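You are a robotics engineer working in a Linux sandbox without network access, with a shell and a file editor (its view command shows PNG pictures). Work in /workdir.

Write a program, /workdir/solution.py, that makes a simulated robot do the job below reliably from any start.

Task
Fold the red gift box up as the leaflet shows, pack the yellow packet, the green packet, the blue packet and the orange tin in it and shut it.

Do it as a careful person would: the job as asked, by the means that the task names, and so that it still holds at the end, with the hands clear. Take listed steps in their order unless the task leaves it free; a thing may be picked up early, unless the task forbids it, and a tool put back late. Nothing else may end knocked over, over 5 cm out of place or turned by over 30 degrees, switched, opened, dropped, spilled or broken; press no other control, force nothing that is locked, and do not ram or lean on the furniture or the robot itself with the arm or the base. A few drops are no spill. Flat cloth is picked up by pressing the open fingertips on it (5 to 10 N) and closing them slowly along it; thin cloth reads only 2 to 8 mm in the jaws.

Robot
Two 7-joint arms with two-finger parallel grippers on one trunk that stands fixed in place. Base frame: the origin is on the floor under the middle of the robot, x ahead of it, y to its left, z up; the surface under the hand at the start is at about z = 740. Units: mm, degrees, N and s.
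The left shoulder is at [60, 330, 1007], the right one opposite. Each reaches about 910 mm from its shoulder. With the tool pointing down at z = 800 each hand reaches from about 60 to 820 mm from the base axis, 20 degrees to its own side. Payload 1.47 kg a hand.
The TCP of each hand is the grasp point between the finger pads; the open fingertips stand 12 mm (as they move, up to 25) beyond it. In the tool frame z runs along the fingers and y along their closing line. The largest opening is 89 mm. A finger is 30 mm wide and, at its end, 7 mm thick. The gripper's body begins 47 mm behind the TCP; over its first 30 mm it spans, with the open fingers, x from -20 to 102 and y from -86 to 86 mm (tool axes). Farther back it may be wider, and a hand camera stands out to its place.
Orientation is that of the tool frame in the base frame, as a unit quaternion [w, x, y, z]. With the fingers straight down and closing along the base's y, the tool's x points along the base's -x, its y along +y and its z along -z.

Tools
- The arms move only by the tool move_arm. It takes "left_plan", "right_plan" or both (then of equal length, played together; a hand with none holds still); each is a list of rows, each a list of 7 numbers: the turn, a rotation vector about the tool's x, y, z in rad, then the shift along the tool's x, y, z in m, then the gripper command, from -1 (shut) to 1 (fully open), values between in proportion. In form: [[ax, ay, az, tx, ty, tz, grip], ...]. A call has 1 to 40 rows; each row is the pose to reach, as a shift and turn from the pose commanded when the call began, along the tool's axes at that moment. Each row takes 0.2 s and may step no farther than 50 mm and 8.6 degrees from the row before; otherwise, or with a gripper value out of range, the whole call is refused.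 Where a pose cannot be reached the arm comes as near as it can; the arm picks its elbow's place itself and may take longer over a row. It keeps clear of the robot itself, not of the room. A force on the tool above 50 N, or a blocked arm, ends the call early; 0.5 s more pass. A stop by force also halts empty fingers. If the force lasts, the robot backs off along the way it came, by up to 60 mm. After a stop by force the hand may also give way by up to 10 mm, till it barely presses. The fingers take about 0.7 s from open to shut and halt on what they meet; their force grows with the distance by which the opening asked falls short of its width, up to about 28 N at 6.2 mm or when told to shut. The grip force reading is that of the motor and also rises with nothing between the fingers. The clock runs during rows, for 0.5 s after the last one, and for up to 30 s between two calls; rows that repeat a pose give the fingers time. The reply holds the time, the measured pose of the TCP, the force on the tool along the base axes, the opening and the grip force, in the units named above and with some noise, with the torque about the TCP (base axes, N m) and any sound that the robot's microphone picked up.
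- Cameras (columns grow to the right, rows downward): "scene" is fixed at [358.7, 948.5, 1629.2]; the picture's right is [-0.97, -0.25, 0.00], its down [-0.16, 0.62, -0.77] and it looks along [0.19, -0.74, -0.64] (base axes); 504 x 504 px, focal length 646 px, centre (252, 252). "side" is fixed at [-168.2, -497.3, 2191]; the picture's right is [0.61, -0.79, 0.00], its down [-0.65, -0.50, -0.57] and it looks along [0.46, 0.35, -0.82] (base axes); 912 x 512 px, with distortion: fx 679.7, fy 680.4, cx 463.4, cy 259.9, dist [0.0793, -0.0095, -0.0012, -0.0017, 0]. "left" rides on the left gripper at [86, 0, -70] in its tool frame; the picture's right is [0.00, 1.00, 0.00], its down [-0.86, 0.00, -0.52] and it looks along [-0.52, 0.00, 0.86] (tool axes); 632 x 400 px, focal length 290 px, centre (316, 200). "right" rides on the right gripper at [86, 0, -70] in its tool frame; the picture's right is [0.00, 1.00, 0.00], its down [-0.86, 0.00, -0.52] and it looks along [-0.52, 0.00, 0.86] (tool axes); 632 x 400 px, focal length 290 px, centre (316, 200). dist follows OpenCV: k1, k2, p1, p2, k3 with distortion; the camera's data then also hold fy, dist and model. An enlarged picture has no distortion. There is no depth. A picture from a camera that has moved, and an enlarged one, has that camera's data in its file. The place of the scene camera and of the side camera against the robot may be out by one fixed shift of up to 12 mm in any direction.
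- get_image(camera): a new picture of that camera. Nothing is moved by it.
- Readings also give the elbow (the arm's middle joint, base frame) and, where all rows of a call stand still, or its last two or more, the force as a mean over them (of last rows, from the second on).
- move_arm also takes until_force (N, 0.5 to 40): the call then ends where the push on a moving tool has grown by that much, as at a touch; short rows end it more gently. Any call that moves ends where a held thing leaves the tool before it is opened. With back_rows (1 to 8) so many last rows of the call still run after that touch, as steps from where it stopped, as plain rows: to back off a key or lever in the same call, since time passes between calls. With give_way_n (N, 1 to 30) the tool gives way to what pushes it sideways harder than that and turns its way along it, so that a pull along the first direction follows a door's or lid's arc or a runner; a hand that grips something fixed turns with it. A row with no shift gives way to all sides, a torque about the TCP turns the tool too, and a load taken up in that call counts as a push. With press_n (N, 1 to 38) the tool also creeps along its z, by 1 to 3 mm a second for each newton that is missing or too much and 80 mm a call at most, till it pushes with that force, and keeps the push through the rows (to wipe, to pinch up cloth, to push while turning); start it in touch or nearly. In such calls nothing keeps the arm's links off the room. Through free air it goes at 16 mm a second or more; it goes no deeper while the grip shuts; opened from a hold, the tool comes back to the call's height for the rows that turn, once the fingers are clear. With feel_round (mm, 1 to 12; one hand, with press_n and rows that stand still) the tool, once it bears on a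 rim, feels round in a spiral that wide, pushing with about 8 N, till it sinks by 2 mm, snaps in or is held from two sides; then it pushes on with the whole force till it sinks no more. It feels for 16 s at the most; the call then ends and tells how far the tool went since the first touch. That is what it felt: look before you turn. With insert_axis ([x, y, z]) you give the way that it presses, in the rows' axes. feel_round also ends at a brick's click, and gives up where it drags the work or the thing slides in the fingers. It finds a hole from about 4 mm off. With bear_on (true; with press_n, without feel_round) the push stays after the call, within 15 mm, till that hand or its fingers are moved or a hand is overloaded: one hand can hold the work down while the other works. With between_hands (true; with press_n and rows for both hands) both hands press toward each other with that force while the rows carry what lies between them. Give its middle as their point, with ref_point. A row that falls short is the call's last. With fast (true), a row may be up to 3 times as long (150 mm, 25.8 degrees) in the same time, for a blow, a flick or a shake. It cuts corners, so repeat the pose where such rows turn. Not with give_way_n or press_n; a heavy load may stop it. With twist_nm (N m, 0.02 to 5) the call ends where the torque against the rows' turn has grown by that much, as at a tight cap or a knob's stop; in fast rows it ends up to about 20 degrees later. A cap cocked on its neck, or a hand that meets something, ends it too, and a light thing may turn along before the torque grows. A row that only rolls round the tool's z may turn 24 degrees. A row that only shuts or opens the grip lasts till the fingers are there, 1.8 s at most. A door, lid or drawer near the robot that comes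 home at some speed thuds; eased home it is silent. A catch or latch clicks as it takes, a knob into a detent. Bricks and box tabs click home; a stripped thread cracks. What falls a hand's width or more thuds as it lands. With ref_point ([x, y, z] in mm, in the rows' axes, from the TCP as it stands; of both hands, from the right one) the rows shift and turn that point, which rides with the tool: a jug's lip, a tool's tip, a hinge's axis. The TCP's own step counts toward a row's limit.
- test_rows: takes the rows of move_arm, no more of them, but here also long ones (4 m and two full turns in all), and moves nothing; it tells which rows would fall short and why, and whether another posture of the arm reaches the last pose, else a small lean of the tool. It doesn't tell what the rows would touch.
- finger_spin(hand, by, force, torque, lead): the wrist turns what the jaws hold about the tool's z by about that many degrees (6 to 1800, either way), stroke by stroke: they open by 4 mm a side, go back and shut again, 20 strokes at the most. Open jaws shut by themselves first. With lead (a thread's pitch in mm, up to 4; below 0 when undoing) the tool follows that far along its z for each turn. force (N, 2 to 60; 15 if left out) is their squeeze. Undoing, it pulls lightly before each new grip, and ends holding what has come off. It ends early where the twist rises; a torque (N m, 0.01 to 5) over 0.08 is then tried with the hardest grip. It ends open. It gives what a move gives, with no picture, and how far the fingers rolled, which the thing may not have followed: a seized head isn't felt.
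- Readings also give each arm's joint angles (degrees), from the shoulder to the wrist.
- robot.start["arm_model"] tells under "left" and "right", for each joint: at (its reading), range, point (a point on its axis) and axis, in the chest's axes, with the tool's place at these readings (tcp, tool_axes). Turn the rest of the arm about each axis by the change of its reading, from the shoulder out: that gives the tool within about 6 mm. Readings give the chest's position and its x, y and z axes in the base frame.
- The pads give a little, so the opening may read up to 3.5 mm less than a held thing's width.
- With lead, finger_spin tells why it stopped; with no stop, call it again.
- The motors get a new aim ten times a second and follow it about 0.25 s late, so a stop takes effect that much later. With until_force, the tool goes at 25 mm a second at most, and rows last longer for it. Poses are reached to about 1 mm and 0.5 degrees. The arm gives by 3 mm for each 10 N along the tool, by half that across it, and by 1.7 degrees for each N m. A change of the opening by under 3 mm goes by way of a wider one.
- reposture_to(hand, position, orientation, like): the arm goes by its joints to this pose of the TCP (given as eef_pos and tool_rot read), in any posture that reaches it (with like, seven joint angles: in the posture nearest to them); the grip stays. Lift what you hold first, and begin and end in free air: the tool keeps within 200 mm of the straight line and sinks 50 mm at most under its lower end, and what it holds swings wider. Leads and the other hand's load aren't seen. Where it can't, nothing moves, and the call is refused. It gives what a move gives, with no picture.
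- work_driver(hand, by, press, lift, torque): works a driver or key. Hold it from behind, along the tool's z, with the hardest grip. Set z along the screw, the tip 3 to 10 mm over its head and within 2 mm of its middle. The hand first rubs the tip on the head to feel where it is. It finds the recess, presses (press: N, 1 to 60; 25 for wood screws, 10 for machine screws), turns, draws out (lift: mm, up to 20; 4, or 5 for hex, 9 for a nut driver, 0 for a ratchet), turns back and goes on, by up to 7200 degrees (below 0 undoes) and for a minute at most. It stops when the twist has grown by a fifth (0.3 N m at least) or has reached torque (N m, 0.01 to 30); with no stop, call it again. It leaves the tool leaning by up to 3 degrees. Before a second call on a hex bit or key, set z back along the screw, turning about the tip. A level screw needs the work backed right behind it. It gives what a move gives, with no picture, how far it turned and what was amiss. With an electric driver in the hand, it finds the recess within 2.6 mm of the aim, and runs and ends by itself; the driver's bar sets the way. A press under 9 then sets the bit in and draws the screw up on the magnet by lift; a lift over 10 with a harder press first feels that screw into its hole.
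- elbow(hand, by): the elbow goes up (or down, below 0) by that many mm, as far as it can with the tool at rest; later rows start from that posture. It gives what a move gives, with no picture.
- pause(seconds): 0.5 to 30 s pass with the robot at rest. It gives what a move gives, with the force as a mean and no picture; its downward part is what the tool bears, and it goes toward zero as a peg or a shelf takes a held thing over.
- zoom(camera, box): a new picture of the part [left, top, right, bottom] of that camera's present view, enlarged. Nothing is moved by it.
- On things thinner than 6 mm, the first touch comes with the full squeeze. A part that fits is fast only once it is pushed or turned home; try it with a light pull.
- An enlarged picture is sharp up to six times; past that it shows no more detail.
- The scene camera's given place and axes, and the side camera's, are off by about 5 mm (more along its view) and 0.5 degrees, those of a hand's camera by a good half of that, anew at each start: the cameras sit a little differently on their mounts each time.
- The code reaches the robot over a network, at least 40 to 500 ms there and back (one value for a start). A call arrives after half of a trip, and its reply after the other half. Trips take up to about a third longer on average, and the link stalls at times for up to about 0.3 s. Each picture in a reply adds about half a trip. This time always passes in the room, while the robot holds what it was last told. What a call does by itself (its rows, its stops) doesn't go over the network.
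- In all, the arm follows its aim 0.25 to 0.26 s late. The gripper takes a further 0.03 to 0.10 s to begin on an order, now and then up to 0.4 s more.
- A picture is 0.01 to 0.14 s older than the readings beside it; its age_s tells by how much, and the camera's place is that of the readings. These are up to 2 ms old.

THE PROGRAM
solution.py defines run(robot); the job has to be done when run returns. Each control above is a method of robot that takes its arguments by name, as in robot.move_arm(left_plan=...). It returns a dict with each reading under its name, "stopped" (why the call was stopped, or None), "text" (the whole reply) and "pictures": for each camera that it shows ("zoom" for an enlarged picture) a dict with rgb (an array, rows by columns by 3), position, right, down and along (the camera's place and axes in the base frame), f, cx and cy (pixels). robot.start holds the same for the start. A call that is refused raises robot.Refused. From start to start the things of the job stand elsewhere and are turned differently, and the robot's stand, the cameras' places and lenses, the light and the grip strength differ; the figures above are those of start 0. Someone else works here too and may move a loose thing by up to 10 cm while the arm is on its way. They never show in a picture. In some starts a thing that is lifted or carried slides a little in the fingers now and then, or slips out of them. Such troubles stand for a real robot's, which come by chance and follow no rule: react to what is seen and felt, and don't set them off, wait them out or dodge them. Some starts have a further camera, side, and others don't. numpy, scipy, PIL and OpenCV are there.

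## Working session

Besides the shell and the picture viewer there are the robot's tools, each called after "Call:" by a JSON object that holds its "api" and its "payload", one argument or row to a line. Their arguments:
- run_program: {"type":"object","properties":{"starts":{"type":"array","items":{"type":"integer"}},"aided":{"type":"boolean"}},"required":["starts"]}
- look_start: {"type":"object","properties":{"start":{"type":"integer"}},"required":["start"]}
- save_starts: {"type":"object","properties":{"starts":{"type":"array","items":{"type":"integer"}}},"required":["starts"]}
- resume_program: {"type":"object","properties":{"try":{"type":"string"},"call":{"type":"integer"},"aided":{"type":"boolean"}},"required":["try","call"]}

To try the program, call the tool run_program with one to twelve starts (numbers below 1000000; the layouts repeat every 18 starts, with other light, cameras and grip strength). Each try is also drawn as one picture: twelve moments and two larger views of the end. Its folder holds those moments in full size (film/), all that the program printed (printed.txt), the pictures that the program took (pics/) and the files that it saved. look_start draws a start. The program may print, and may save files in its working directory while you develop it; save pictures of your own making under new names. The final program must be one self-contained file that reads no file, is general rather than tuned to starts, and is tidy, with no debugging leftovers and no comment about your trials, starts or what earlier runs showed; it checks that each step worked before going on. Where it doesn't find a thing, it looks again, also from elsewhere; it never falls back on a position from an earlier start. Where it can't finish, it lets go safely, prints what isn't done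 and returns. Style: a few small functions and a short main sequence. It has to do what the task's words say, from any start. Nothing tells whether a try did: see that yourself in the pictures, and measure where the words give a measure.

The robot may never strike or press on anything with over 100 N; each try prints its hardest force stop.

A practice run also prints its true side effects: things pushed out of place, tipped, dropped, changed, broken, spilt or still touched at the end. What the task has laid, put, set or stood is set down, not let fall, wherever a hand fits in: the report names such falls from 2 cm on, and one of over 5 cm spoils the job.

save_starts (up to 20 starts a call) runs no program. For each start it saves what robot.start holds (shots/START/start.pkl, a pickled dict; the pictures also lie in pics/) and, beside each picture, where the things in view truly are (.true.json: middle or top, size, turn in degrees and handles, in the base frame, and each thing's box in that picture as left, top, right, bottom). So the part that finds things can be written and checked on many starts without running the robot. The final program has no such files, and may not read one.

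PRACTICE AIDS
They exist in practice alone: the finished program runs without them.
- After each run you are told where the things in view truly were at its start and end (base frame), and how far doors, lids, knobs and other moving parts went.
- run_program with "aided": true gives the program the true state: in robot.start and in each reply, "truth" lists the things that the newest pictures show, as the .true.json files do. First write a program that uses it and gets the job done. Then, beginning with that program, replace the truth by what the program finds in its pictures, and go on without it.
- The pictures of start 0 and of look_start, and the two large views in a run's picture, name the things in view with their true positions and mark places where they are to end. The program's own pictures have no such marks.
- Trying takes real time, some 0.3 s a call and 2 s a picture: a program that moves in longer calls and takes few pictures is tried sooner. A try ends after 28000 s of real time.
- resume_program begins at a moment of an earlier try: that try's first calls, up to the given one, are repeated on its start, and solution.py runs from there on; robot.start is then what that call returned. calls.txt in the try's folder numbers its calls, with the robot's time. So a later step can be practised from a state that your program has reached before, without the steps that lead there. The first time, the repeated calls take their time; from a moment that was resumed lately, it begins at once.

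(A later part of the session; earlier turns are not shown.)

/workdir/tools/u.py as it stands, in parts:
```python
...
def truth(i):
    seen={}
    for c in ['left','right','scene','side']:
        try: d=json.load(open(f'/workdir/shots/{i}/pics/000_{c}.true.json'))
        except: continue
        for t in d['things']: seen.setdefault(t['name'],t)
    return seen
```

View /workdir/pics/oa.png

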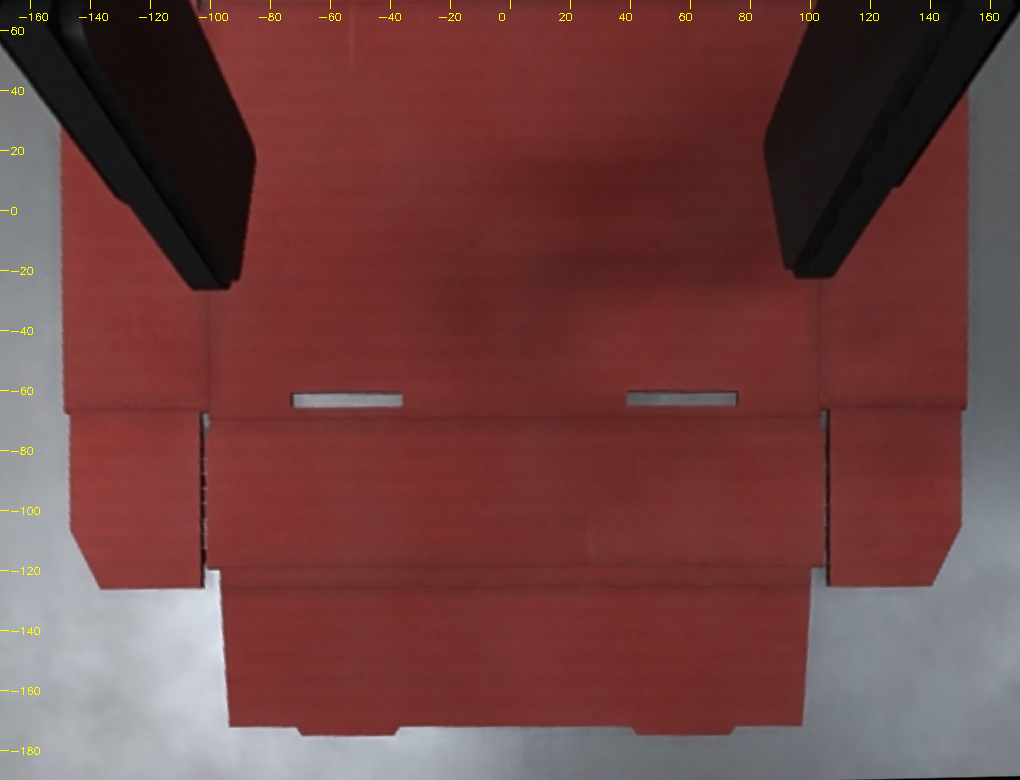

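View /workdir/pics/ob.png

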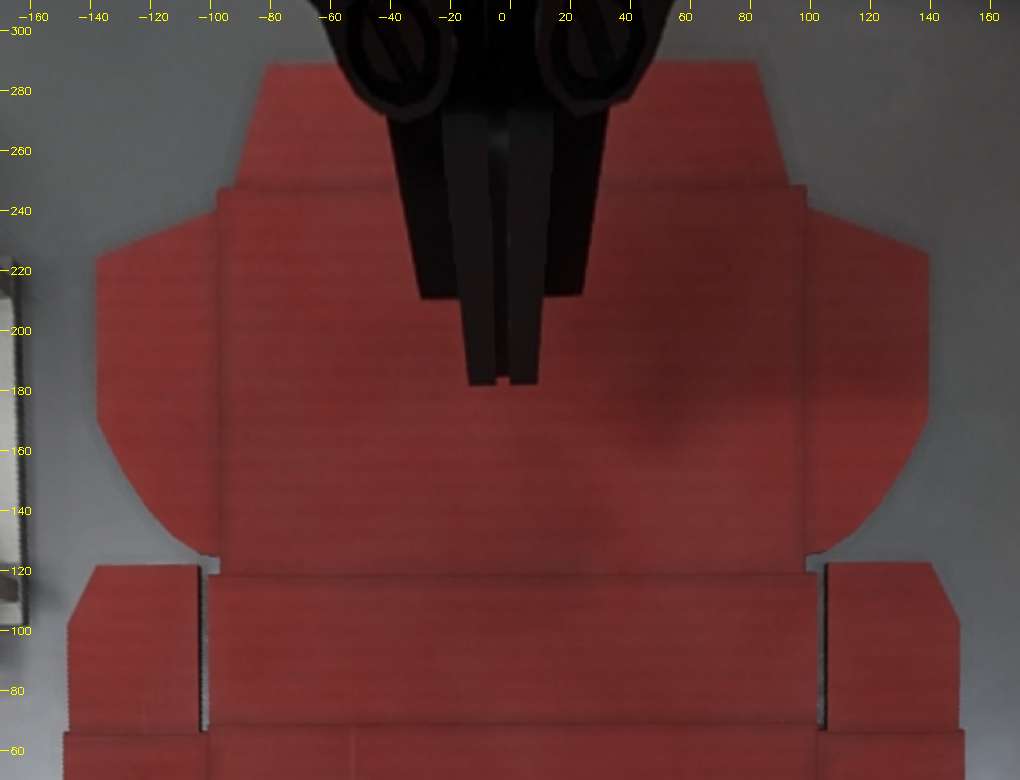

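```bash
cd /workdir
cat > tools/xlib.py <<'E'
import numpy as np
from scipy.spatial.transform import Rotation as R
TABLE=740.0
def unit(v):
    v=np.asarray(v,float); return v/np.linalg.norm(v)
def tip_len(gap):
    return -29.9+55*np.sqrt(1-((gap/2-9)/55)**2)
def ori(yaw=0,lean=(0,0)):
    """box-frame orientation; yaw 0: camera toward -Y, jaws along X; lean: degrees by which the wrist leans toward +X,+Y"""
    base=R.from_matrix(np.array([[0,-1,0],[-1,0,0],[0,0,-1]]).T)
    return R.from_rotvec(np.radians([-lean[1],lean[0],0]))*R.from_euler('z',yaw,degrees=True)*base
class Bot:
    def __init__(s,robot):
        s.robot=robot; s.r=robot.start; s.cmd={}; s.gap={}; s.T={}
        for h in ('left','right'):
            s.sync(h); s.gap[h]=float(np.clip(s.r[h+'_finger_gap'],0,89))
            if s.gap[h]<4: s.gap[h]=0
        s.note(s.r); s.setbox()
    def note(s,r):
        s.r=r; s.seen=set()
        for t in r.get('truth',[]):
            n=t['name'].replace('red gift box ',''); s.T[n]=t; s.seen.add(n)
    def setbox(s):
        b=s.T['red gift box']; s.O=np.array([b['centre'][0],b['centre'][1],TABLE]); s.B=R.from_euler('z',b['yaw'],degrees=True)
    def meas(s,h):
        q=s.r[h+'_tool_rot']; return np.array(s.r[h+'_eef_pos']),R.from_quat([q[1],q[2],q[3],q[0]])
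    def sync(s,h):
        p,r=s.meas(h); f=r.inv().apply(s.r[h+'_force'])
        s.cmd[h]=(p-r.apply(f*[.15,.15,.3]),r)
    def tip(s,h,cmd=False):
        p,r=s.cmd[h] if cmd else s.meas(h)
        return s.B.inv().apply(p+r.apply([0,0,tip_len(s.gap[h] if cmd else s.r[h+'_finger_gap'])])-s.O)
    def rot(s,h): return s.B.inv()*s.cmd[h][1]
    def force(s,h): return s.B.inv().apply(s.r[h+'_force'])
    def go(s,left=None,right=None,v=150,w=35,**kw):
        """each: list of (tip, rot or None, gap or None) in the box frame"""
        P={h:p for h,p in (('left',left),('right',right)) if p}
        n=max(len(p) for p in P.values())
        cur={h:(s.tip(h,True),s.rot(h),s.gap[h]) for h in P}; out={h:[] for h in P}
        for i in range(n):
            nxt={};k=1
            for h,p in P.items():
                a=cur[h]; q=list(p[min(i,len(p)-1)])+[None,None]
                b=(a[0] if q[0] is None else np.array(q[0],float),a[1] if q[1] is None else q[1],a[2] if q[2] is None else q[2]); nxt[h]=b
                k=max(k,np.linalg.norm(b[0]-a[0])/(v*.2),np.degrees((a[1].inv()*b[1]).magnitude())/(w*.2),abs(b[2]-a[2])/22)
            k=int(np.ceil(k-1e-6))
            for h in P:
                a,b=cur[h],nxt[h]; rv=(a[1].inv()*b[1]).as_rotvec()
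                for j in range(1,k+1):
                    t=j/k; r=s.B*a[1]*R.from_rotvec(rv*t); g=a[2]+(b[2]-a[2])*t
                    out[h].append((s.O+s.B.apply(a[0]+(b[0]-a[0])*t)-r.apply([0,0,tip_len(g)]),r,g))
            cur=nxt
        N=len(next(iter(out.values())))
        for i in range(0,N,40):
            args={}
            for h in P:
                p0,r0=s.cmd[h]
                args[h+'_plan']=[[*(r0.inv()*r).as_rotvec(),*(r0.inv().apply(p-p0)/1000),float(np.clip(g/44.5-1,-1,1))] for p,r,g in out[h][i:i+40]]
            s.note(s.robot.move_arm(**args,**kw))
            odd=[l for l in s.r['text'].split('\n') if not l.startswith(('time','left_','right_','chest','left joints','right joints'))]
            if odd or s.r['stopped']: print('   !',s.r['stopped'],odd)
            for h in P:
                p,r,g=out[h][i:i+40][-1]; s.gap[h]=g
                if s.r['stopped'] or 'press_n' in kw or 'give_way_n' in kw or any('reach' in l or 'short' in l for l in odd): s.sync(h)
                else: s.cmd[h]=(p,r)
            if s.r['stopped']: break
        return s.r
    def pic(s,c): s.note(s.robot.get_image(camera=c)); return s.r['pictures'][c]
    def zoom(s,c,P,half=70):
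        cam=s.cams[c]; d=s.O+s.B.apply(P)-cam['position']; z=d@cam['along']
        u,v=cam['cx']+cam['f']*(d@cam['right'])/z,cam['cy']+cam['f']*(d@cam['down'])/z
        k=1.78 if c=='side' else 1
        s.note(s.robot.zoom(camera=c,box=[int(u-half*k),int(v-half),int(u+half*k),int(v+half)]))
    def log(s,tag,hands=('left','right')):
        ab=lambda n:''.join(w[0] for w in n.split()).upper()
        f=lambda v:'('+' '.join(f'{x:.1f}' for x in v)+')'
        b=s.T['red gift box']
        print(f"{tag} t={s.r['time']:.0f}",*[f"{h[0]}:{f(s.tip(h))} F{f(s.force(h))} g{s.r[h+'_finger_gap']:.0f}" for h in hands],
          '|',*[f"{ab(n)}={t['now']:.0f}" for n,t in s.T.items() if 'now' in t and n in s.seen and abs(t['now'])>0.6],
          '| box',f(s.B.inv().apply(np.array(b['centre'])-s.O)),b['yaw'],b.get('tilt'))
E
cat > tools/mk.sh <<'E'
#!/bin/sh
cat /workdir/tools/xlib.py "$1" > /workdir/solution.py
E
chmod +x tools/mk.sh; mkdir -p exp; cat > exp/e1.py <<'E'
def run(robot):
    b=Bot(robot); b.cams=robot.start['pictures']
    b.go(left=[((-50,0,60),ori(),0)],right=[((162,0,60),ori(),0)]); b.log('above')
    b.go(left=[((-50,0,10),)],right=[((162,0,8),)]); b.log('near')
    b.go(left=[((-50,0,-5),)],v=10,until_force=4); b.log('touchL')
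    b.go(right=[((162,0,-8),)],v=10,until_force=2); b.log('touchR')
    z0=b.tip('right')[2]
    b.go(left=[(b.tip('left')-[0,0,2.5],)],right=[((162,0,z0+.8),)]); b.log('hold')
    b.go(right=[((150,0,z0+.8),)],v=10,until_force=2); b.log('edge')
    x0=b.tip('right')[0]
    b.pic('right'); print(b.seen)
    for th in [0,5,10,20,30,45,60]:
        a=np.radians(th)
        b.go(right=[((x0-.5-49*(1-np.cos(a)),0,z0+.8+49*np.sin(a)),)],v=40); b.log(f'th{th}')
    b.zoom('side',(100,0,30),50); print(b.seen)
    for x in [120,108.5]:
        b.go(right=[((x,0,35),)],v=40); b.log(f'x{x}')
    b.go(right=[((160,0,35),)],v=40); b.log('release')
    b.note(robot.pause(seconds=5)); b.log('wait')
    for x in [100,90,80]:
        b.go(right=[((x,0,32),)],v=40); b.log(f'x{x}')
        b.go(right=[((160,0,32),)],v=60); b.log('release')
    b.note(robot.pause(seconds=20)); b.log('wait')
    b.zoom('scene',(100,0,30),70)
E
tools/mk.sh exp/e1.py
```

```text
(no output)
```

Call:
{"api": "run_program", "payload": {
  "starts": [0],
  "aided": true
}}

```text
start 0: the program ran to its end; ended at 61 s after 27 calls; force stops 0; side effects: gift is still touched; picture: runs/005_start0/film.png
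truly, at the start (base frame, mm): red gift box middle [554.0, 146.0, 741.0], turned -91.0 degrees; yellow packet middle [700.0, -90.0, 749.0], turned -161.0 degrees; red gift box inside top [556.0, 146.0, 743.0], turned -91.0 degrees; green packet middle [490.0, -92.0, 749.0], turned -72.0 degrees; blue packet middle [393.0, -120.0, 749.0], turned 62.0 degrees; orange tin middle [686.0, -182.0, 749.0], turned 95.0 degrees; herb basket middle [519.0, -275.0, 767.0], turned 90.0 degrees; spreader disc middle [414.0, -280.0, 748.0], turned 90.0 degrees; red gift box right front ear middle [457.0, 21.0, 741.0], turned to -0.0 degrees (shut 90.0, open 0.0); riser stem middle [634.0, -285.0, 822.0], turned 90.0 degrees; red gift box right side middle [552.0, 20.0, 741.0], turned to 0.0 degrees (shut 90.0, open 0.0); red gift box left front ear middle [461.0, 273.0, 741.0], turned to -0.0 degrees (shut 90.0, open 0.0); red gift box wall top middle [433.0, 148.0, 741.0], turned to -0.0 degrees (shut 90.0, open 0.0); red gift box front wall middle [460.0, 147.0, 741.0], turned to -0.0 degrees (shut 90.0, open 0.0); red gift box inner wall middle [405.0, 148.0, 741.0], turned to -0.0 degrees (shut 90.0, open 0.0); red tea plaque middle [384.0, -390.0, 766.0], turned -90.0 degrees
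truly, at the end (base frame, mm): red gift box middle [555.0, 147.0, 741.0], turned -91.0 degrees; yellow packet middle [700.0, -90.0, 749.0], turned -161.0 degrees; red gift box inside top [556.0, 147.0, 743.0], turned -91.0 degrees; green packet middle [490.0, -92.0, 749.0], turned -72.0 degrees; blue packet middle [393.0, -120.0, 749.0], turned 62.0 degrees; orange tin middle [686.0, -182.0, 749.0], turned 95.0 degrees; red gift box right side middle [553.0, 21.0, 741.0], turned to 0.0 degrees (shut 90.0, open 0.0); red gift box left side middle [556.0, 273.0, 742.0], turned to 0.0 degrees (shut 90.0, open 0.0); red gift box front wall middle [461.0, 148.0, 741.0], turned to -0.0 degrees (shut 90.0, open 0.0); red gift box back wall middle [648.0, 146.0, 741.0], turned to 0.0 degrees (shut 90.0, open 0.0); red gift box right back ear middle [646.0, 20.0, 742.0], turned to 0.0 degrees (shut 90.0, open 0.0); red gift box right front ear middle [458.0, 22.0, 741.0], turned to -0.0 degrees (shut 90.0, open 0.0); red gift box left back ear middle [649.0, 272.0, 742.0], turned to 0.0 degrees (shut 90.0, open 0.0); red gift box left front ear middle [461.0, 274.0, 742.0], turned to -0.0 degrees (shut 90.0, open 0.0); red gift box wall top middle [433.0, 149.0, 741.0], turned to -0.0 degrees (shut 90.0, open 0.0); red gift box inner wall middle [406.0, 149.0, 741.0], turned to 0.0 degrees (shut 90.0, open 0.0)
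truly, parts that move: red gift box right front ear turns from 90 (shut) to 0 (open) degrees: -0 at the start, -0 to -0 on the way, -0 at the end; red gift box right side turns from 90 (shut) to 0 (open) degrees: 0 at the start, 0 to 0 on the way, 0 at the end; red gift box left front ear turns from 90 (shut) to 0 (open) degrees: -0 at the start, -0 to -0 on the way, -0 at the end; red gift box wall top turns from 90 (shut) to 0 (open) degrees: -0 at the start, -0 to -0 on the way, -0 at the end; red gift box front wall turns from 90 (shut) to 0 (open) degrees: -0 at the start, -0 to -0 on the way, -0 at the end; red gift box inner wall turns from 90 (shut) to 0 (open) degrees: -0 at the start, -0 to -0 on the way, 0 at the end; red gift box left side turns from 90 (shut) to 0 (open) degrees: 0 at the start, 0 to 0 on the way, 0 at the end; red gift box right back ear turns from 90 (shut) to 0 (open) degrees: 0 at the start, 0 to 0 on the way, 0 at the end
'red gift box', 'right side', 'left side', 'right back ear', 'inside', 'back wall', 'blue packet', 'right front ear', 'orange tin'}
th0 t=12 l:(-48.9 0.3 3.2) F(-0.0 0.3 0.0) g0 r:(155.4 0.6 0.6) F(-0.3 -0.1 1.1) g0 | | box (-1.0 -0.0 1.0) -91.0 0
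th5 t=13 l:(-48.9 0.2 3.2) F(-0.8 -0.0 -0.4) g0 r:(155.5 0.5 5.3) F(0.1 -1.1 0.5) g0 | | box (-1.0 -0.0 2.0) -91.0 0
th10 t=13 l:(-48.9 0.2 3.2) F(-0.5 -0.9 0.1) g0 r:(154.5 0.1 10.3) F(1.2 -0.4 0.4) g0 | | box (-1.0 -0.0 2.0) -91.0 0
th20 t=14 l:(-48.9 0.3 3.2) F(-0.1 1.0 -0.2) g0 r:(153.4 -0.1 19.4) F(0.0 -0.2 -0.8) g0 | | box (-1.0 -0.0 2.0) -91.0 0
th30 t=15 l:(-48.9 0.2 3.2) F(0.5 0.7 0.8) g0 r:(148.7 -0.3 26.8) F(-0.1 0.5 -0.1) g0 | | box (-1.0 -0.0 2.0) -91.0 0
th45 t=16 l:(-48.9 0.3 3.2) F(-0.7 0.3 0.1) g0 r:(141.8 0.1 36.9) F(-0.3 -0.3 0.2) g0 | | box (-1.0 -0.0 2.0) -91.0 0
th60 t=18 l:(-48.9 0.2 3.2) F(-0.1 0.4 -0.1) g0 r:(131.5 -1.1 44.8) F(-0.3 -0.4 0.4) g0 | | box (-1.0 -0.0 2.0) -91.0 0
{'front wall', 'inner wall', 'left front ear', 'left back ear', 'wall top', 'green packet', 'yellow packet', 'red gift box', 'right side', 'left side', 'right back ear', 'inside', 'back wall', 'blue packet', 'right front ear', 'orange tin'}
x120 t=19 l:(-48.9 0.2 3.2) F(0.9 0.0 0.7) g0 r:(120.6 -0.1 35.9) F(0.1 0.2 0.3) g0 | | box (-1.0 -0.0 1.0) -91.0 0
x108.5 t=20 l:(-48.9 0.3 3.2) F(-0.4 1.0 0.0) g0 r:(108.8 0.6 36.9) F(-0.2 0.6 0.6) g0 | | box (-1.0 -0.0 1.0) -91.0 0
release t=22 l:(-49.0 0.2 3.2) F(0.3 0.0 0.7) g0 r:(160.4 -0.2 36.2) F(0.2 -0.2 -0.5) g0 | | box (-1.0 -0.0 1.0) -91.0 0
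wait t=27 l:(-49.0 0.2 3.2) F(0.6 -1.3 0.6) g0 r:(160.1 -0.2 36.1) F(0.5 0.3 0.0) g0 | | box (-1.0 -0.0 1.0) -91.0 0
x100 t=30 l:(-48.9 0.3 3.2) F(-0.3 -0.0 -0.4) g0 r:(100.9 1.3 32.7) F(-0.3 -0.4 0.4) g0 | | box (-1.0 -0.0 1.0) -91.0 0
release t=31 l:(-48.9 0.2 3.2) F(1.0 0.2 0.0) g0 r:(161.6 -0.6 33.2) F(0.0 -0.5 -0.3) g0 | | box (-1.0 1.0 1.0) -91.0 0
x90 t=34 l:(-48.9 0.3 3.2) F(-0.3 0.2 -0.4) g0 r:(91.0 1.6 33.8) F(0.0 -0.2 0.3) g0 | | box (-1.0 1.0 1.0) -91.0 0
release t=35 l:(-49.0 0.2 3.1) F(0.2 0.4 0.1) g0 r:(160.9 -0.4 32.4) F(-0.1 0.4 0.3) g0 | | box (-1.0 1.0 1.0) -91.0 0
x80 t=38 l:(-48.9 0.2 3.2) F(-0.2 -0.3 1.0) g0 r:(80.2 1.5 32.7) F(-0.3 0.4 -0.1) g0 | | box (-1.0 1.0 1.0) -91.0 0
release t=40 l:(-48.9 0.2 3.2) F(-1.0 0.2 -0.5) g0 r:(160.2 0.8 33.0) F(-0.2 0.2 0.0) g0 | | box (-1.0 1.0 1.0) -91.0 0
wait t=61 l:(-48.8 0.3 3.2) F(-0.6 -0.6 0.2) g0 r:(160.4 1.1 33.3) F(0.9 0.6 -0.2) g0 | | box (-1.0 1.0 1.0) -91.0 0
```

```bash
cd /workdir; cat $(ls -d runs/* | tail -1)/printed.txt
```

```text
above t=3 l:(-49.8 0.4 61.4) F(-0.3 -0.2 -0.3) g0 r:(163.6 -1.6 59.4) F(-0.1 -0.0 -0.4) g0 | | box (0.0 0.0 1.0) -91.0 0
near t=5 l:(-49.5 -0.5 11.5) F(0.0 -0.3 -0.3) g0 r:(164.1 -1.5 9.1) F(1.2 0.2 0.3) g0 | | box (0.0 0.0 1.0) -91.0 0
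   ! stopped in row 6 (left hand): the force on the tool changed by as much as was asked; the commanded pose now lies on the row's line, as far along as the tool got ["stopped in row 6 (left hand): the force on the tool changed by as much as was asked; the commanded pose now lies on the row's line, as far along as the tool got"]
touchL t=6 l:(-49.4 0.6 2.8) F(-0.1 -0.3 0.0) g0 r:(164.2 -1.5 9.1) F(-0.8 0.1 -0.7) g0 | | box (0.0 0.0 1.0) -91.0 0
   ! stopped in row 6 (right hand): the force on the tool changed by as much as was asked; the commanded pose now lies on the row's line, as far along as the tool got ["stopped in row 6 (right hand): the force on the tool changed by as much as was asked; the commanded pose now lies on the row's line, as far along as the tool got"]
touchR t=8 l:(-48.9 0.3 2.9) F(-0.3 0.6 0.6) g0 r:(164.2 -2.0 -0.1) F(0.5 -0.6 1.0) g0 | | box (0.0 0.0 1.0) -91.0 0
hold t=9 l:(-48.9 0.2 3.1) F(-0.6 0.2 2.9) g0 r:(162.5 -0.4 1.2) F(-0.1 -0.5 -0.4) g0 | | box (0.0 0.0 1.0) -91.0 0
   ! stopped in row 5 (right hand): the force on the tool changed by as much as was asked; the commanded pose now lies on the row's line, as far along as the tool got ["stopped in row 5 (right hand): the force on the tool changed by as much as was asked; the commanded pose now lies on the row's line, as far along as the tool got"]
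edge t=11 l:(-48.9 -0.0 3.1) F(-0.3 -0.6 0.9) g0 r:(156.5 0.0 0.2) F(0.1 -0.2 0.5) g0 | | box (-1.0 -0.0 1.0) -91.0 0
{'front wall', 'inner wall', 'left front ear', 'left back ear', 'wall top', 'green packet', 'yellow packet', 'red gift box', 'right side', 'left side', 'right back ear', 'inside', 'back wall', 'blue packet', 'right front ear', 'orange tin'}
th0 t=12 l:(-48.9 0.3 3.2) F(-0.0 0.3 0.0) g0 r:(155.4 0.6 0.6) F(-0.3 -0.1 1.1) g0 | | box (-1.0 -0.0 1.0) -91.0 0
th5 t=13 l:(-48.9 0.2 3.2) F(-0.8 -0.0 -0.4) g0 r:(155.5 0.5 5.3) F(0.1 -1.1 0.5) g0 | | box (-1.0 -0.0 2.0) -91.0 0
th10 t=13 l:(-48.9 0.2 3.2) F(-0.5 -0.9 0.1) g0 r:(154.5 0.1 10.3) F(1.2 -0.4 0.4) g0 | | box (-1.0 -0.0 2.0) -91.0 0
th20 t=14 l:(-48.9 0.3 3.2) F(-0.1 1.0 -0.2) g0 r:(153.4 -0.1 19.4) F(0.0 -0.2 -0.8) g0 | | box (-1.0 -0.0 2.0) -91.0 0
th30 t=15 l:(-48.9 0.2 3.2) F(0.5 0.7 0.8) g0 r:(148.7 -0.3 26.8) F(-0.1 0.5 -0.1) g0 | | box (-1.0 -0.0 2.0) -91.0 0
th45 t=16 l:(-48.9 0.3 3.2) F(-0.7 0.3 0.1) g0 r:(141.8 0.1 36.9) F(-0.3 -0.3 0.2) g0 | | box (-1.0 -0.0 2.0) -91.0 0
th60 t=18 l:(-48.9 0.2 3.2) F(-0.1 0.4 -0.1) g0 r:(131.5 -1.1 44.8) F(-0.3 -0.4 0.4) g0 | | box (-1.0 -0.0 2.0) -91.0 0
{'front wall', 'inner wall', 'left front ear', 'left back ear', 'wall top', 'green packet', 'yellow packet', 'red gift box', 'right side', 'left side', 'right back ear', 'inside', 'back wall', 'blue packet', 'right front ear', 'orange tin'}
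x120 t=19 l:(-48.9 0.2 3.2) F(0.9 0.0 0.7) g0 r:(120.6 -0.1 35.9) F(0.1 0.2 0.3) g0 | | box (-1.0 -0.0 1.0) -91.0 0
x108.5 t=20 l:(-48.9 0.3 3.2) F(-0.4 1.0 0.0) g0 r:(108.8 0.6 36.9) F(-0.2 0.6 0.6) g0 | | box (-1.0 -0.0 1.0) -91.0 0
release t=22 l:(-49.0 0.2 3.2) F(0.3 0.0 0.7) g0 r:(160.4 -0.2 36.2) F(0.2 -0.2 -0.5) g0 | | box (-1.0 -0.0 1.0) -91.0 0
wait t=27 l:(-49.0 0.2 3.2) F(0.6 -1.3 0.6) g0 r:(160.1 -0.2 36.1) F(0.5 0.3 0.0) g0 | | box (-1.0 -0.0 1.0) -91.0 0
x100 t=30 l:(-48.9 0.3 3.2) F(-0.3 -0.0 -0.4) g0 r:(100.9 1.3 32.7) F(-0.3 -0.4 0.4) g0 | | box (-1.0 -0.0 1.0) -91.0 0
release t=31 l:(-48.9 0.2 3.2) F(1.0 0.2 0.0) g0 r:(161.6 -0.6 33.2) F(0.0 -0.5 -0.3) g0 | | box (-1.0 1.0 1.0) -91.0 0
x90 t=34 l:(-48.9 0.3 3.2) F(-0.3 0.2 -0.4) g0 r:(91.0 1.6 33.8) F(0.0 -0.2 0.3) g0 | | box (-1.0 1.0 1.0) -91.0 0
release t=35 l:(-49.0 0.2 3.1) F(0.2 0.4 0.1) g0 r:(160.9 -0.4 32.4) F(-0.1 0.4 0.3) g0 | | box (-1.0 1.0 1.0) -91.0 0
x80 t=38 l:(-48.9 0.2 3.2) F(-0.2 -0.3 1.0) g0 r:(80.2 1.5 32.7) F(-0.3 0.4 -0.1) g0 | | box (-1.0 1.0 1.0) -91.0 0
release t=40 l:(-48.9 0.2 3.2) F(-1.0 0.2 -0.5) g0 r:(160.2 0.8 33.0) F(-0.2 0.2 0.0) g0 | | box (-1.0 1.0 1.0) -91.0 0
wait t=61 l:(-48.8 0.3 3.2) F(-0.6 -0.6 0.2) g0 r:(160.4 1.1 33.3) F(0.9 0.6 -0.2) g0 | | box (-1.0 1.0 1.0) -91.0 0
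```

```bash
cd /workdir; python3 - <<'E'
s=open('tools/xlib.py').read()
s=s.replace("TABLE=740.0","""TABLE=740.0
import builtins
_LOG=open('log.txt','w')
def print(*a): builtins.print(*a,file=_LOG,flush=True)""")
s=s.replace("""if odd or s.r['stopped']: print('   !',s.r['stopped'],odd)""","""if odd: print('   !',' / '.join(l[:150] for l in odd if 'as much as was asked' not in l) or 'touch')""")
open('tools/xlib.py','w').write(s)
E
cat > tools/lg <<'E'
#!/bin/sh
d=$(ls -d /workdir/runs/* | tail -${1:-1} | head -1); echo $d; cat $d/log.txt; tail -5 $d/printed.txt
E
chmod +x tools/lg
cat > exp/e1.py <<'E'
def run(robot):
    b=Bot(robot); b.cams=robot.start['pictures']
    b.go(left=[((-50,0,60),ori(),0)],right=[((162,0,60),ori(),0)]); b.log('above')
    b.go(left=[((-50,0,6),)],right=[((162,0,5),)]); b.log('near')
    b.go(left=[(None,)]*4,press_n=15,bear_on=True); b.log('hold')
    b.go(right=[((162,0,-8),)],v=10,until_force=2); b.log('touchR')
    z0=b.tip('right')[2]
    b.go(right=[((162,0,z0+.5),)]); b.log('hold')
    b.go(right=[((150,0,z0+.5),)],v=10,until_force=2); b.log('edge')
    x0=b.tip('right')[0]
    b.pic('right')
    path=[]
    for th in [0,5,10,20,30]:
        a=np.radians(th); path.append(((x0-1.5-49*(1-np.cos(a)),0,z0+.5+49*np.sin(a)),))
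    b.go(right=path,v=30); b.log(f'th{th}')
    b.zoom('side',(100,0,30),50)
    for x in [130,120,108.5]:
        b.go(right=[((x,0,27),)],v=40); b.log(f'x{x}')
    b.go(right=[((160,0,27),)],v=40); b.log('release')
    b.note(robot.pause(seconds=5)); b.log('wait')
    for x in [100,90,80]:
        b.go(right=[((x,0,27),)],v=40); b.log(f'x{x}')
        b.go(right=[((160,0,27),)],v=60); b.log('release')
    b.note(robot.pause(seconds=20)); b.log('wait')
    b.zoom('scene',(100,0,30),70)
E
tools/mk.sh exp/e1.py
```

```text
(no output)
```

Call:
{"api": "run_program", "payload": {
  "starts": [0],
  "aided": true
}}

```text
start 0: the program ran to its end; ended at 56 s after 22 calls; force stops 0; side effects: gift is still touched; picture: runs/006_start0/film.png
truly, at the start (base frame, mm): red gift box middle [554.0, 146.0, 741.0], turned -91.0 degrees; yellow packet middle [700.0, -90.0, 749.0], turned -161.0 degrees; red gift box inside top [556.0, 146.0, 743.0], turned -91.0 degrees; green packet middle [490.0, -92.0, 749.0], turned -72.0 degrees; blue packet middle [393.0, -120.0, 749.0], turned 62.0 degrees; orange tin middle [686.0, -182.0, 749.0], turned 95.0 degrees; herb basket middle [519.0, -275.0, 767.0], turned 90.0 degrees; spreader disc middle [414.0, -280.0, 748.0], turned 90.0 degrees; red gift box right front ear middle [457.0, 21.0, 741.0], turned to -0.0 degrees (shut 90.0, open 0.0); riser stem middle [634.0, -285.0, 822.0], turned 90.0 degrees; red gift box right side middle [552.0, 20.0, 741.0], turned to 0.0 degrees (shut 90.0, open 0.0); red gift box left front ear middle [461.0, 273.0, 741.0], turned to -0.0 degrees (shut 90.0, open 0.0); red gift box wall top middle [433.0, 148.0, 741.0], turned to -0.0 degrees (shut 90.0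, open 0.0); red gift box front wall middle [460.0, 147.0, 741.0], turned to -0.0 degrees (shut 90.0, open 0.0); red gift box inner wall middle [405.0, 148.0, 741.0], turned to -0.0 degrees (shut 90.0, open 0.0); red tea plaque middle [384.0, -390.0, 766.0], turned -90.0 degrees
truly, at the end (base frame, mm): red gift box middle [556.0, 145.0, 741.0], turned -91.0 degrees; yellow packet middle [700.0, -90.0, 749.0], turned -161.0 degrees; red gift box inside top [558.0, 145.0, 743.0], turned -91.0 degrees; green packet middle [490.0, -92.0, 749.0], turned -72.0 degrees; blue packet middle [393.0, -120.0, 749.0], turned 62.0 degrees; orange tin middle [686.0, -182.0, 749.0], turned 95.0 degrees; red gift box right side middle [554.0, 19.0, 742.0], turned to 1.1 degrees (shut 90.0, open 0.0); red gift box left side middle [558.0, 272.0, 742.0], turned to 0.1 degrees (shut 90.0, open 0.0); red gift box front wall middle [462.0, 147.0, 741.0], turned to 0.0 degrees (shut 90.0, open 0.0); red gift box back wall middle [650.0, 144.0, 741.0], turned to 0.0 degrees (shut 90.0, open 0.0); red gift box right front ear middle [459.0, 21.0, 742.0], turned to -0.0 degrees (shut 90.0, open 0.0); red gift box right back ear middle [647.0, 18.0, 742.0], turned to 0.0 degrees (shut 90.0, open 0.0); red gift box left back ear middle [651.0, 270.0, 742.0], turned to 0.0 degrees (shut 90.0, open 0.0); red gift box left front ear middle [463.0, 273.0, 742.0], turned to 0.0 degrees (shut 90.0, open 0.0); red gift box wall top middle [435.0, 147.0, 742.0], turned to -0.0 degrees (shut 90.0, open 0.0); red gift box inner wall middle [407.0, 148.0, 742.0], turned to -0.0 degrees (shut 90.0, open 0.0)
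truly, parts that move: red gift box right front ear turns from 90 (shut) to 0 (open) degrees: -0 at the start, -0 to -0 on the way, -0 at the end; red gift box right side turns from 90 (shut) to 0 (open) degrees: 0 at the start, 0 to 1.2 on the way, 1.1 at the end; red gift box left front ear turns from 90 (shut) to 0 (open) degrees: -0 at the start, -0 to -0 on the way, 0 at the end; red gift box wall top turns from 90 (shut) to 0 (open) degrees: -0 at the start, -0 to -0 on the way, -0 at the end; red gift box front wall turns from 90 (shut) to 0 (open) degrees: -0 at the start, -0 to -0 on the way, 0 at the end; red gift box inner wall turns from 90 (shut) to 0 (open) degrees: -0 at the start, -0 to -0 on the way, -0 at the end; red gift box left side turns from 90 (shut) to 0 (open) degrees: 0 at the start, 0 to 0.1 on the way, 0.1 at the end; red gift box right back ear turns from 90 (shut) to 0 (open) degrees: 0 at the start, 0 to 0 on the way, 0 at the end
```

```bash
cd /workdir; tools/lg
```

```text
/workdir/runs/006_start0
above t=3 l:(-49.4 0.8 61.3) F(-0.1 0.1 0.1) g0 r:(162.4 -0.8 60.5) F(-0.1 0.3 0.1) g0 | | box (0.0 0.0 1.0) -91.0 0
near t=4 l:(-49.1 -0.3 7.3) F(0.6 -0.2 0.4) g0 r:(164.3 -1.1 7.0) F(-0.7 0.7 0.4) g0 | | box (0.0 0.0 1.0) -91.0 0
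hold t=5 l:(-48.9 1.1 2.5) F(-0.9 -4.6 14.4) g0 r:(164.3 -1.4 6.3) F(-0.6 0.3 0.3) g0 | | box (-0.0 2.0 1.0) -91.0 0
   ! touch
touchR t=7 l:(-48.9 1.2 2.5) F(-0.6 -4.7 14.7) g0 r:(164.1 -0.9 0.1) F(0.1 0.0 -0.4) g0 | | box (-0.0 2.0 1.0) -91.0 0
hold t=8 l:(-48.9 1.2 2.5) F(-1.6 -5.2 14.4) g0 r:(161.2 -0.1 0.0) F(0.6 -1.3 2.2) g0 | | box (-0.0 2.0 1.0) -91.0 0
   ! touch
edge t=9 l:(-48.9 1.2 2.5) F(-1.0 -4.2 14.0) g0 r:(157.2 -0.0 0.1) F(0.5 -0.6 0.3) g0 | | box (-0.0 2.0 1.0) -91.0 0
th30 t=11 l:(-48.9 1.3 2.5) F(-0.1 -3.8 15.4) g0 r:(149.1 0.4 26.7) F(-0.1 0.1 -0.5) g0 | RS=1 | box (-0.0 2.0 1.0) -91.0 0
x130 t=12 l:(-48.9 1.3 2.5) F(-1.0 -4.2 15.1) g0 r:(129.6 1.3 26.4) F(-0.1 -1.0 0.6) g0 | RS=1 | box (1.0 2.0 1.0) -91.0 0
x120 t=14 l:(-48.9 1.4 2.5) F(-1.2 -4.8 14.5) g0 r:(118.9 1.1 27.1) F(1.1 -0.2 0.5) g0 | RS=1 | box (1.0 2.0 1.0) -91.0 0
x108.5 t=14 l:(-48.9 1.4 2.5) F(-0.9 -3.0 14.4) g0 r:(107.7 1.1 26.9) F(0.0 -0.2 -0.7) g0 | RS=1 | box (1.0 2.0 1.0) -91.0 0
release t=16 l:(-48.9 1.4 2.5) F(-0.4 -2.9 15.0) g0 r:(160.4 1.1 25.8) F(-0.1 0.5 0.0) g0 | RS=1 | box (1.0 2.0 1.0) -91.0 0
wait t=22 l:(-48.9 1.5 2.5) F(-1.6 -3.5 14.4) g0 r:(160.1 0.9 26.2) F(-0.3 -0.3 0.3) g0 | RS=1 | box (1.0 2.0 1.0) -91.0 0
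x100 t=24 l:(-48.9 1.5 2.5) F(-0.9 -3.0 14.0) g0 r:(100.7 0.0 26.9) F(-0.2 -0.4 0.3) g0 | RS=1 | box (1.0 2.0 1.0) -91.0 0
release t=26 l:(-48.8 1.6 2.5) F(-0.1 -3.4 14.9) g0 r:(159.6 0.4 26.1) F(0.1 0.2 0.3) g0 | RS=1 | box (1.0 2.0 1.0) -91.0 0
x90 t=28 l:(-48.8 1.6 2.5) F(-1.4 -2.4 13.9) g0 r:(89.6 0.8 28.7) F(-0.2 0.6 0.6) g0 | RS=1 | box (1.0 2.0 1.0) -91.0 0
release t=30 l:(-48.7 1.7 2.7) F(-2.4 -2.5 14.7) g0 r:(159.7 -1.1 27.4) F(-0.6 -0.5 0.5) g0 | RS=1 | box (1.0 2.0 1.0) -91.0 0
x80 t=33 l:(-48.7 1.7 2.7) F(-1.1 -3.2 14.3) g0 r:(79.3 0.5 27.4) F(-1.5 0.5 -0.8) g0 | RS=1 | box (1.0 2.0 1.0) -91.0 0
release t=35 l:(-48.7 1.7 2.7) F(-1.4 -2.8 13.8) g0 r:(160.9 0.1 26.5) F(0.0 -0.3 0.0) g0 | RS=1 | box (1.0 2.0 1.0) -91.0 0
wait t=55 l:(-48.7 1.9 2.7) F(0.1 -2.3 13.3) g0 r:(160.6 0.2 26.5) F(-0.2 0.6 0.3) g0 | RS=1 | box (1.0 2.0 1.0) -91.0 0
```

```bash
cd /workdir; cat > exp/e1.py <<'E'
def run(robot):
    b=Bot(robot); b.cams=robot.start['pictures']; H=('right',)
    b.go(left=[((-70,0,60),ori(),0)],right=[((162,0,60),ori(),0)]); b.log('above')
    b.go(left=[((-70,0,6),)],right=[((162,0,5),)]); b.log('near')
    b.go(left=[(None,)]*4,press_n=20,bear_on=True); b.log('hold')
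    b.setbox(); b.pic('right')
    b.go(right=[((160,0,0.8),)],v=10); b.log('down',H)
    for x in [158,157,156,155.5]:
        b.go(right=[((x,0,.8),)]*3,v=10); b.log(f'x{x}')
    b.note(robot.pause(seconds=2)); b.log('wait')
    for z in [1.5,2.5,3.5,5,7]:
        b.go(right=[((155.5,0,z),)]*3,v=10); b.log(f'z{z}',H)
    b.go(right=[((170,0,20),)],v=60); b.log('off',H)
    # pad face
    r=ori(0,(0,0))
    r=ori(0,(6,0))
    gap=60
    off=r.apply([0,-gap/2,0]); print(off)
    def P(x,z): return (np.array([x,0,z])-off,r,gap)
    b.go(right=[P(156,20),P(156,3)],v=60); b.log('pad',H)
    b.go(right=[P(156,-5)],v=10,until_force=2); b.log('touch',H)
    z0=(b.tip('right')+off)[2]; print('z0',z0)
    for x in [152,151,150,149,148]:
        b.go(right=[P(x,z0+.5)]*3,v=10); b.log(f'x{x}',H)
    b.zoom('side',(150,0,10),40)
    for z in [1.5,2.5,3.5,5,7,10]:
        b.go(right=[P(148-z*z/98,z0+z)]*3,v=10); b.log(f'z{z}',H)
    b.zoom('side',(150,0,10),40)
E
tools/mk.sh exp/e1.py
```

```text
(no output)
```

Call:
{"api": "run_program", "payload": {
  "starts": [0],
  "aided": true
}}

```text
start 0: the program ran to its end; ended at 39 s after 31 calls; force stops 0; side effects: gift is still touched; picture: runs/007_start0/film.png
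truly, at the start (base frame, mm): red gift box middle [554.0, 146.0, 741.0], turned -91.0 degrees; yellow packet middle [700.0, -90.0, 749.0], turned -161.0 degrees; red gift box inside top [556.0, 146.0, 743.0], turned -91.0 degrees; green packet middle [490.0, -92.0, 749.0], turned -72.0 degrees; blue packet middle [393.0, -120.0, 749.0], turned 62.0 degrees; orange tin middle [686.0, -182.0, 749.0], turned 95.0 degrees; herb basket middle [519.0, -275.0, 767.0], turned 90.0 degrees; spreader disc middle [414.0, -280.0, 748.0], turned 90.0 degrees; red gift box right front ear middle [457.0, 21.0, 741.0], turned to -0.0 degrees (shut 90.0, open 0.0); riser stem middle [634.0, -285.0, 822.0], turned 90.0 degrees; red gift box right side middle [552.0, 20.0, 741.0], turned to 0.0 degrees (shut 90.0, open 0.0); red gift box left front ear middle [461.0, 273.0, 741.0], turned to -0.0 degrees (shut 90.0, open 0.0); red gift box wall top middle [433.0, 148.0, 741.0], turned to -0.0 degrees (shut 90.0, open 0.0); red gift box front wall middle [460.0, 147.0, 741.0], turned to -0.0 degrees (shut 90.0, open 0.0); red gift box inner wall middle [405.0, 148.0, 741.0], turned to -0.0 degrees (shut 90.0, open 0.0); red tea plaque middle [384.0, -390.0, 766.0], turned -90.0 degrees
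truly, at the end (base frame, mm): red gift box middle [557.0, 146.0, 741.0], turned -91.0 degrees; yellow packet middle [700.0, -90.0, 749.0], turned -161.0 degrees; red gift box inside top [559.0, 145.0, 743.0], turned -91.0 degrees; green packet middle [490.0, -92.0, 749.0], turned -72.0 degrees; blue packet middle [393.0, -120.0, 749.0], turned 62.0 degrees; orange tin middle [686.0, -182.0, 749.0], turned 95.0 degrees; red gift box right side middle [555.0, 19.0, 742.0], turned to 0.0 degrees (shut 90.0, open 0.0); red gift box left side middle [559.0, 272.0, 742.0], turned to 0.1 degrees (shut 90.0, open 0.0); red gift box right back ear middle [648.0, 18.0, 742.0], turned to 0.1 degrees (shut 90.0, open 0.0); red gift box right front ear middle [460.0, 21.0, 742.0], turned to 0.0 degrees (shut 90.0, open 0.0); red gift box left back ear middle [652.0, 270.0, 742.0], turned to 0.1 degrees (shut 90.0, open 0.0); red gift box left front ear middle [464.0, 273.0, 742.0], turned to 0.0 degrees (shut 90.0, open 0.0); red gift box front wall middle [463.0, 147.0, 742.0], turned to 0.0 degrees (shut 90.0, open 0.0); red gift box back wall middle [651.0, 144.0, 741.0], turned to 0.1 degrees (shut 90.0, open 0.0); red gift box wall top middle [435.0, 148.0, 742.0], turned to -0.0 degrees (shut 90.0, open 0.0); red gift box inner wall middle [408.0, 148.0, 742.0], turned to -0.0 degrees (shut 90.0, open 0.0)
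truly, parts that move: red gift box right front ear turns from 90 (shut) to 0 (open) degrees: -0 at the start, -0 to -0 on the way, 0 at the end; red gift box right side turns from 90 (shut) to 0 (open) degrees: 0 at the start, 0 to 0.1 on the way, 0 at the end; red gift box left front ear turns from 90 (shut) to 0 (open) degrees: -0 at the start, -0 to -0 on the way, 0 at the end; red gift box wall top turns from 90 (shut) to 0 (open) degrees: -0 at the start, -0 to -0 on the way, -0 at the end; red gift box front wall turns from 90 (shut) to 0 (open) degrees: -0 at the start, -0 to -0 on the way, 0 at the end; red gift box inner wall turns from 90 (shut) to 0 (open) degrees: -0 at the start, -0 to -0 on the way, -0 at the end; red gift box left side turns from 90 (shut) to 0 (open) degrees: 0 at the start, 0 to 0.1 on the way, 0.1 at the end; red gift box right back ear turns from 90 (shut) to 0 (open) degrees: 0 at the start, 0 to 0.1 on the way, 0.1 at the end
```

```bash
cd /workdir; tools/lg
```

```text
/workdir/runs/007_start0
above t=3 l:(-70.0 1.1 62.1) F(-0.2 -0.0 0.3) g0 r:(162.4 -0.9 60.6) F(-0.3 0.2 0.1) g0 | | box (0.0 0.0 1.0) -91.0 0
near t=4 l:(-69.3 -0.8 7.5) F(0.3 -0.5 0.4) g0 r:(164.5 -1.2 6.5) F(-0.5 0.5 0.3) g0 | | box (0.0 0.0 1.0) -91.0 0
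hold t=5 l:(-69.2 1.7 2.4) F(-0.7 -8.2 19.7) g0 r:(164.5 -1.7 7.0) F(-0.7 0.5 0.1) g0 | | box (-0.0 2.0 1.0) -91.0 0
down t=7 r:(161.5 -1.3 0.8) F(0.4 0.8 -0.1) g0 | | box (0.0 0.0 1.0) -91.0 0
x158 t=8 l:(-69.2 -0.2 2.4) F(-0.6 -6.2 20.1) g0 r:(159.6 -1.0 0.2) F(0.1 0.4 0.9) g0 | | box (0.0 0.0 1.0) -91.0 0
x157 t=9 l:(-69.1 -0.2 2.4) F(-1.5 -6.7 20.6) g0 r:(158.6 -1.7 0.4) F(-0.2 -0.3 -1.1) g0 | | box (0.0 0.0 1.0) -91.0 0
x156 t=10 l:(-69.1 -0.1 2.4) F(-0.9 -7.3 20.4) g0 r:(157.6 -1.3 0.8) F(0.3 -0.6 0.3) g0 | | box (0.0 0.0 1.0) -91.0 0
x155.5 t=11 l:(-69.1 0.0 2.4) F(-1.7 -6.0 20.7) g0 r:(156.3 -0.9 1.7) F(-0.8 0.3 1.5) g0 | | box (0.0 0.0 1.0) -91.0 0
wait t=14 l:(-69.1 0.0 2.4) F(-1.1 -6.0 20.6) g0 r:(156.3 -0.9 1.7) F(-0.1 1.4 1.8) g0 | | box (0.0 0.0 1.0) -91.0 0
z1.5 t=15 r:(156.4 -1.0 1.5) F(0.6 -1.1 3.1) g0 | | box (0.0 0.0 1.0) -91.0 0
z2.5 t=16 r:(155.9 0.0 2.8) F(-0.3 0.3 0.5) g0 | | box (0.0 0.0 1.0) -91.0 0
z3.5 t=18 r:(155.0 0.5 4.1) F(-0.0 0.1 -0.2) g0 | | box (0.0 0.0 1.0) -91.0 0
z5 t=19 r:(155.2 -0.2 6.0) F(1.0 0.5 0.7) g0 | | box (0.0 0.0 1.0) -91.0 0
z7 t=20 r:(155.4 -0.7 8.3) F(-1.1 -0.5 0.5) g0 | | box (-0.0 1.0 1.0) -91.0 0
off t=21 r:(170.2 -0.1 20.3) F(-0.4 -0.3 1.7) g0 | | box (-0.0 1.0 1.0) -91.0 0
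[29.83565686  0.         -3.1358539 ]
pad t=23 r:(127.2 -0.7 6.6) F(0.4 -0.1 0.3) g60 | | box (-0.0 1.0 1.0) -91.0 0
   ! touch
touch t=24 r:(126.3 0.8 4.0) F(-0.2 0.6 0.3) g60 | | box (-0.0 1.0 1.0) -91.0 0
z0 0.8391691275794577
x152 t=26 r:(122.3 -1.6 4.6) F(-0.0 0.1 0.6) g60 | | box (-0.0 1.0 1.0) -91.0 0
x151 t=27 r:(120.8 -1.4 4.1) F(0.1 0.3 0.8) g60 | | box (-0.0 1.0 1.0) -91.0 0
x150 t=28 r:(120.4 -1.4 4.4) F(0.8 -0.3 -0.1) g60 | | box (-0.0 1.0 1.0) -91.0 0
x149 t=30 r:(119.1 -0.5 6.2) F(0.9 0.6 2.3) g61 | | box (-0.0 1.0 1.0) -91.0 0
x148 t=31 r:(119.0 -0.5 6.1) F(1.8 0.3 4.0) g61 | | box (-0.0 1.0 1.0) -91.0 0
z1.5 t=32 r:(118.8 -0.5 6.3) F(1.2 1.1 2.5) g61 | | box (-0.0 1.0 1.0) -91.0 0
z2.5 t=33 r:(118.6 -0.3 6.7) F(0.4 0.4 0.0) g60 | | box (-0.0 1.0 1.0) -91.0 0
z3.5 t=35 r:(118.8 -0.7 7.9) F(-0.1 0.2 0.6) g60 | | box (-0.0 1.0 1.0) -91.0 0
z5 t=36 r:(118.3 0.1 10.3) F(0.0 -0.3 -0.4) g60 | | box (-0.0 1.0 1.0) -91.0 0
z7 t=37 r:(118.6 0.3 12.1) F(0.5 0.6 0.5) g60 | | box (-0.0 1.0 1.0) -91.0 0
z10 t=39 r:(117.1 0.2 15.3) F(-0.2 -0.0 0.2) g60 | | box (-0.0 1.0 1.0) -91.0 0
```

```bash
cd /workdir; cat >> tools/xlib.py <<'E'
def camzoom(b,h,P,half):
    p,r=b.meas(h); c=p+r.apply([86,0,-70]); d=b.O+b.B.apply(P)-c
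    z=d@r.apply([-.518,0,.855]); u=316+290*(d@r.apply([0,1,0]))/z; v=200+290*(d@r.apply([-.855,0,-.518]))/z
    print('zoom at',round(u),round(v),'dist',round(z))
    u=np.clip(u,half*1.58,632-half*1.58); v=np.clip(v,half,400-half)
    b.note(b.robot.zoom(camera=h,box=[int(u-half*1.58),int(v-half),int(u+half*1.58),int(v+half)]))
E
cat > exp/e2.py <<'E'
def run(robot):
    b=Bot(robot); b.cams=robot.start['pictures']; H=('right',)
    # right fingertip beside the side's edge, seen by the left camera from the -X side
    b.go(right=[((158,0,60),ori(90),0)]); b.go(right=[((170,0,3),)]); b.log('r')
    b.go(left=[((20,0,120),ori(0),89)]); b.go(left=[((20,0,100),ori(-90,(-25,0)),89),((60,0,30),ori(-90,(-40,0)),89)]); b.log('l')
    b.pic('left'); camzoom(b,'left',(170,0,25),70); camzoom(b,'left',(170,0,8),34)
    b.go(left=[((20,0,60),)])
    b.go(right=[((185,0,10),ori(0),0),((185,0,1),)]); b.go(left=[((60,0,30),)]);
    b.pic('left'); camzoom(b,'left',(185,0,25),70); camzoom(b,'left',(185,0,8),34)
E
tools/mk.sh exp/e2.py
cat > tools/mont.py <<'E'
import sys,glob,os
from PIL import Image,ImageDraw
a=sys.argv[1:]
d=sorted(glob.glob('/workdir/runs/*'))[-1]
cols=2; W=632; rot=False
while a and a[0].startswith('-'):
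    o=a.pop(0)
    if o=='-r': d=glob.glob('/workdir/runs/%03d_*'%int(a.pop(0)))[0]
    if o=='-c': cols=int(a.pop(0))
    if o=='-w': W=int(a.pop(0))
    if o=='-u': rot=True
fs=[f for f in sorted(glob.glob(d+'/pics/*.png')) if not os.path.basename(f).startswith('000')]
if a and a[0]=='film': fs=sorted(glob.glob(d+'/film/*.png')); a=a[1:]
if a: fs=[fs[int(i)] for i in a]
ims=[]
for f in fs:
    im=Image.open(f).convert('RGB')
    if rot: im=im.rotate(180)
    im=im.point(lambda v:int(255*(v/255)**0.75))
    im=im.resize((W,int(im.height*W/im.width)),Image.LANCZOS); ImageDraw.Draw(im).text((3,3),os.path.basename(f),fill='yellow'); ims.append(im)
rows=[ims[i:i+cols] for i in range(0,len(ims),cols)]
out=Image.new('RGB',(W*min(cols,len(ims)),sum(max(i.height for i in r) for r in rows))); y=0
for r in rows:
    for k,i in enumerate(r): out.paste(i,(k*W,y))
    y+=max(i.height for i in r)
out.save('/workdir/pics/m.png'); print(d,len(fs),out.size)
E
```

```text
(no output)
```

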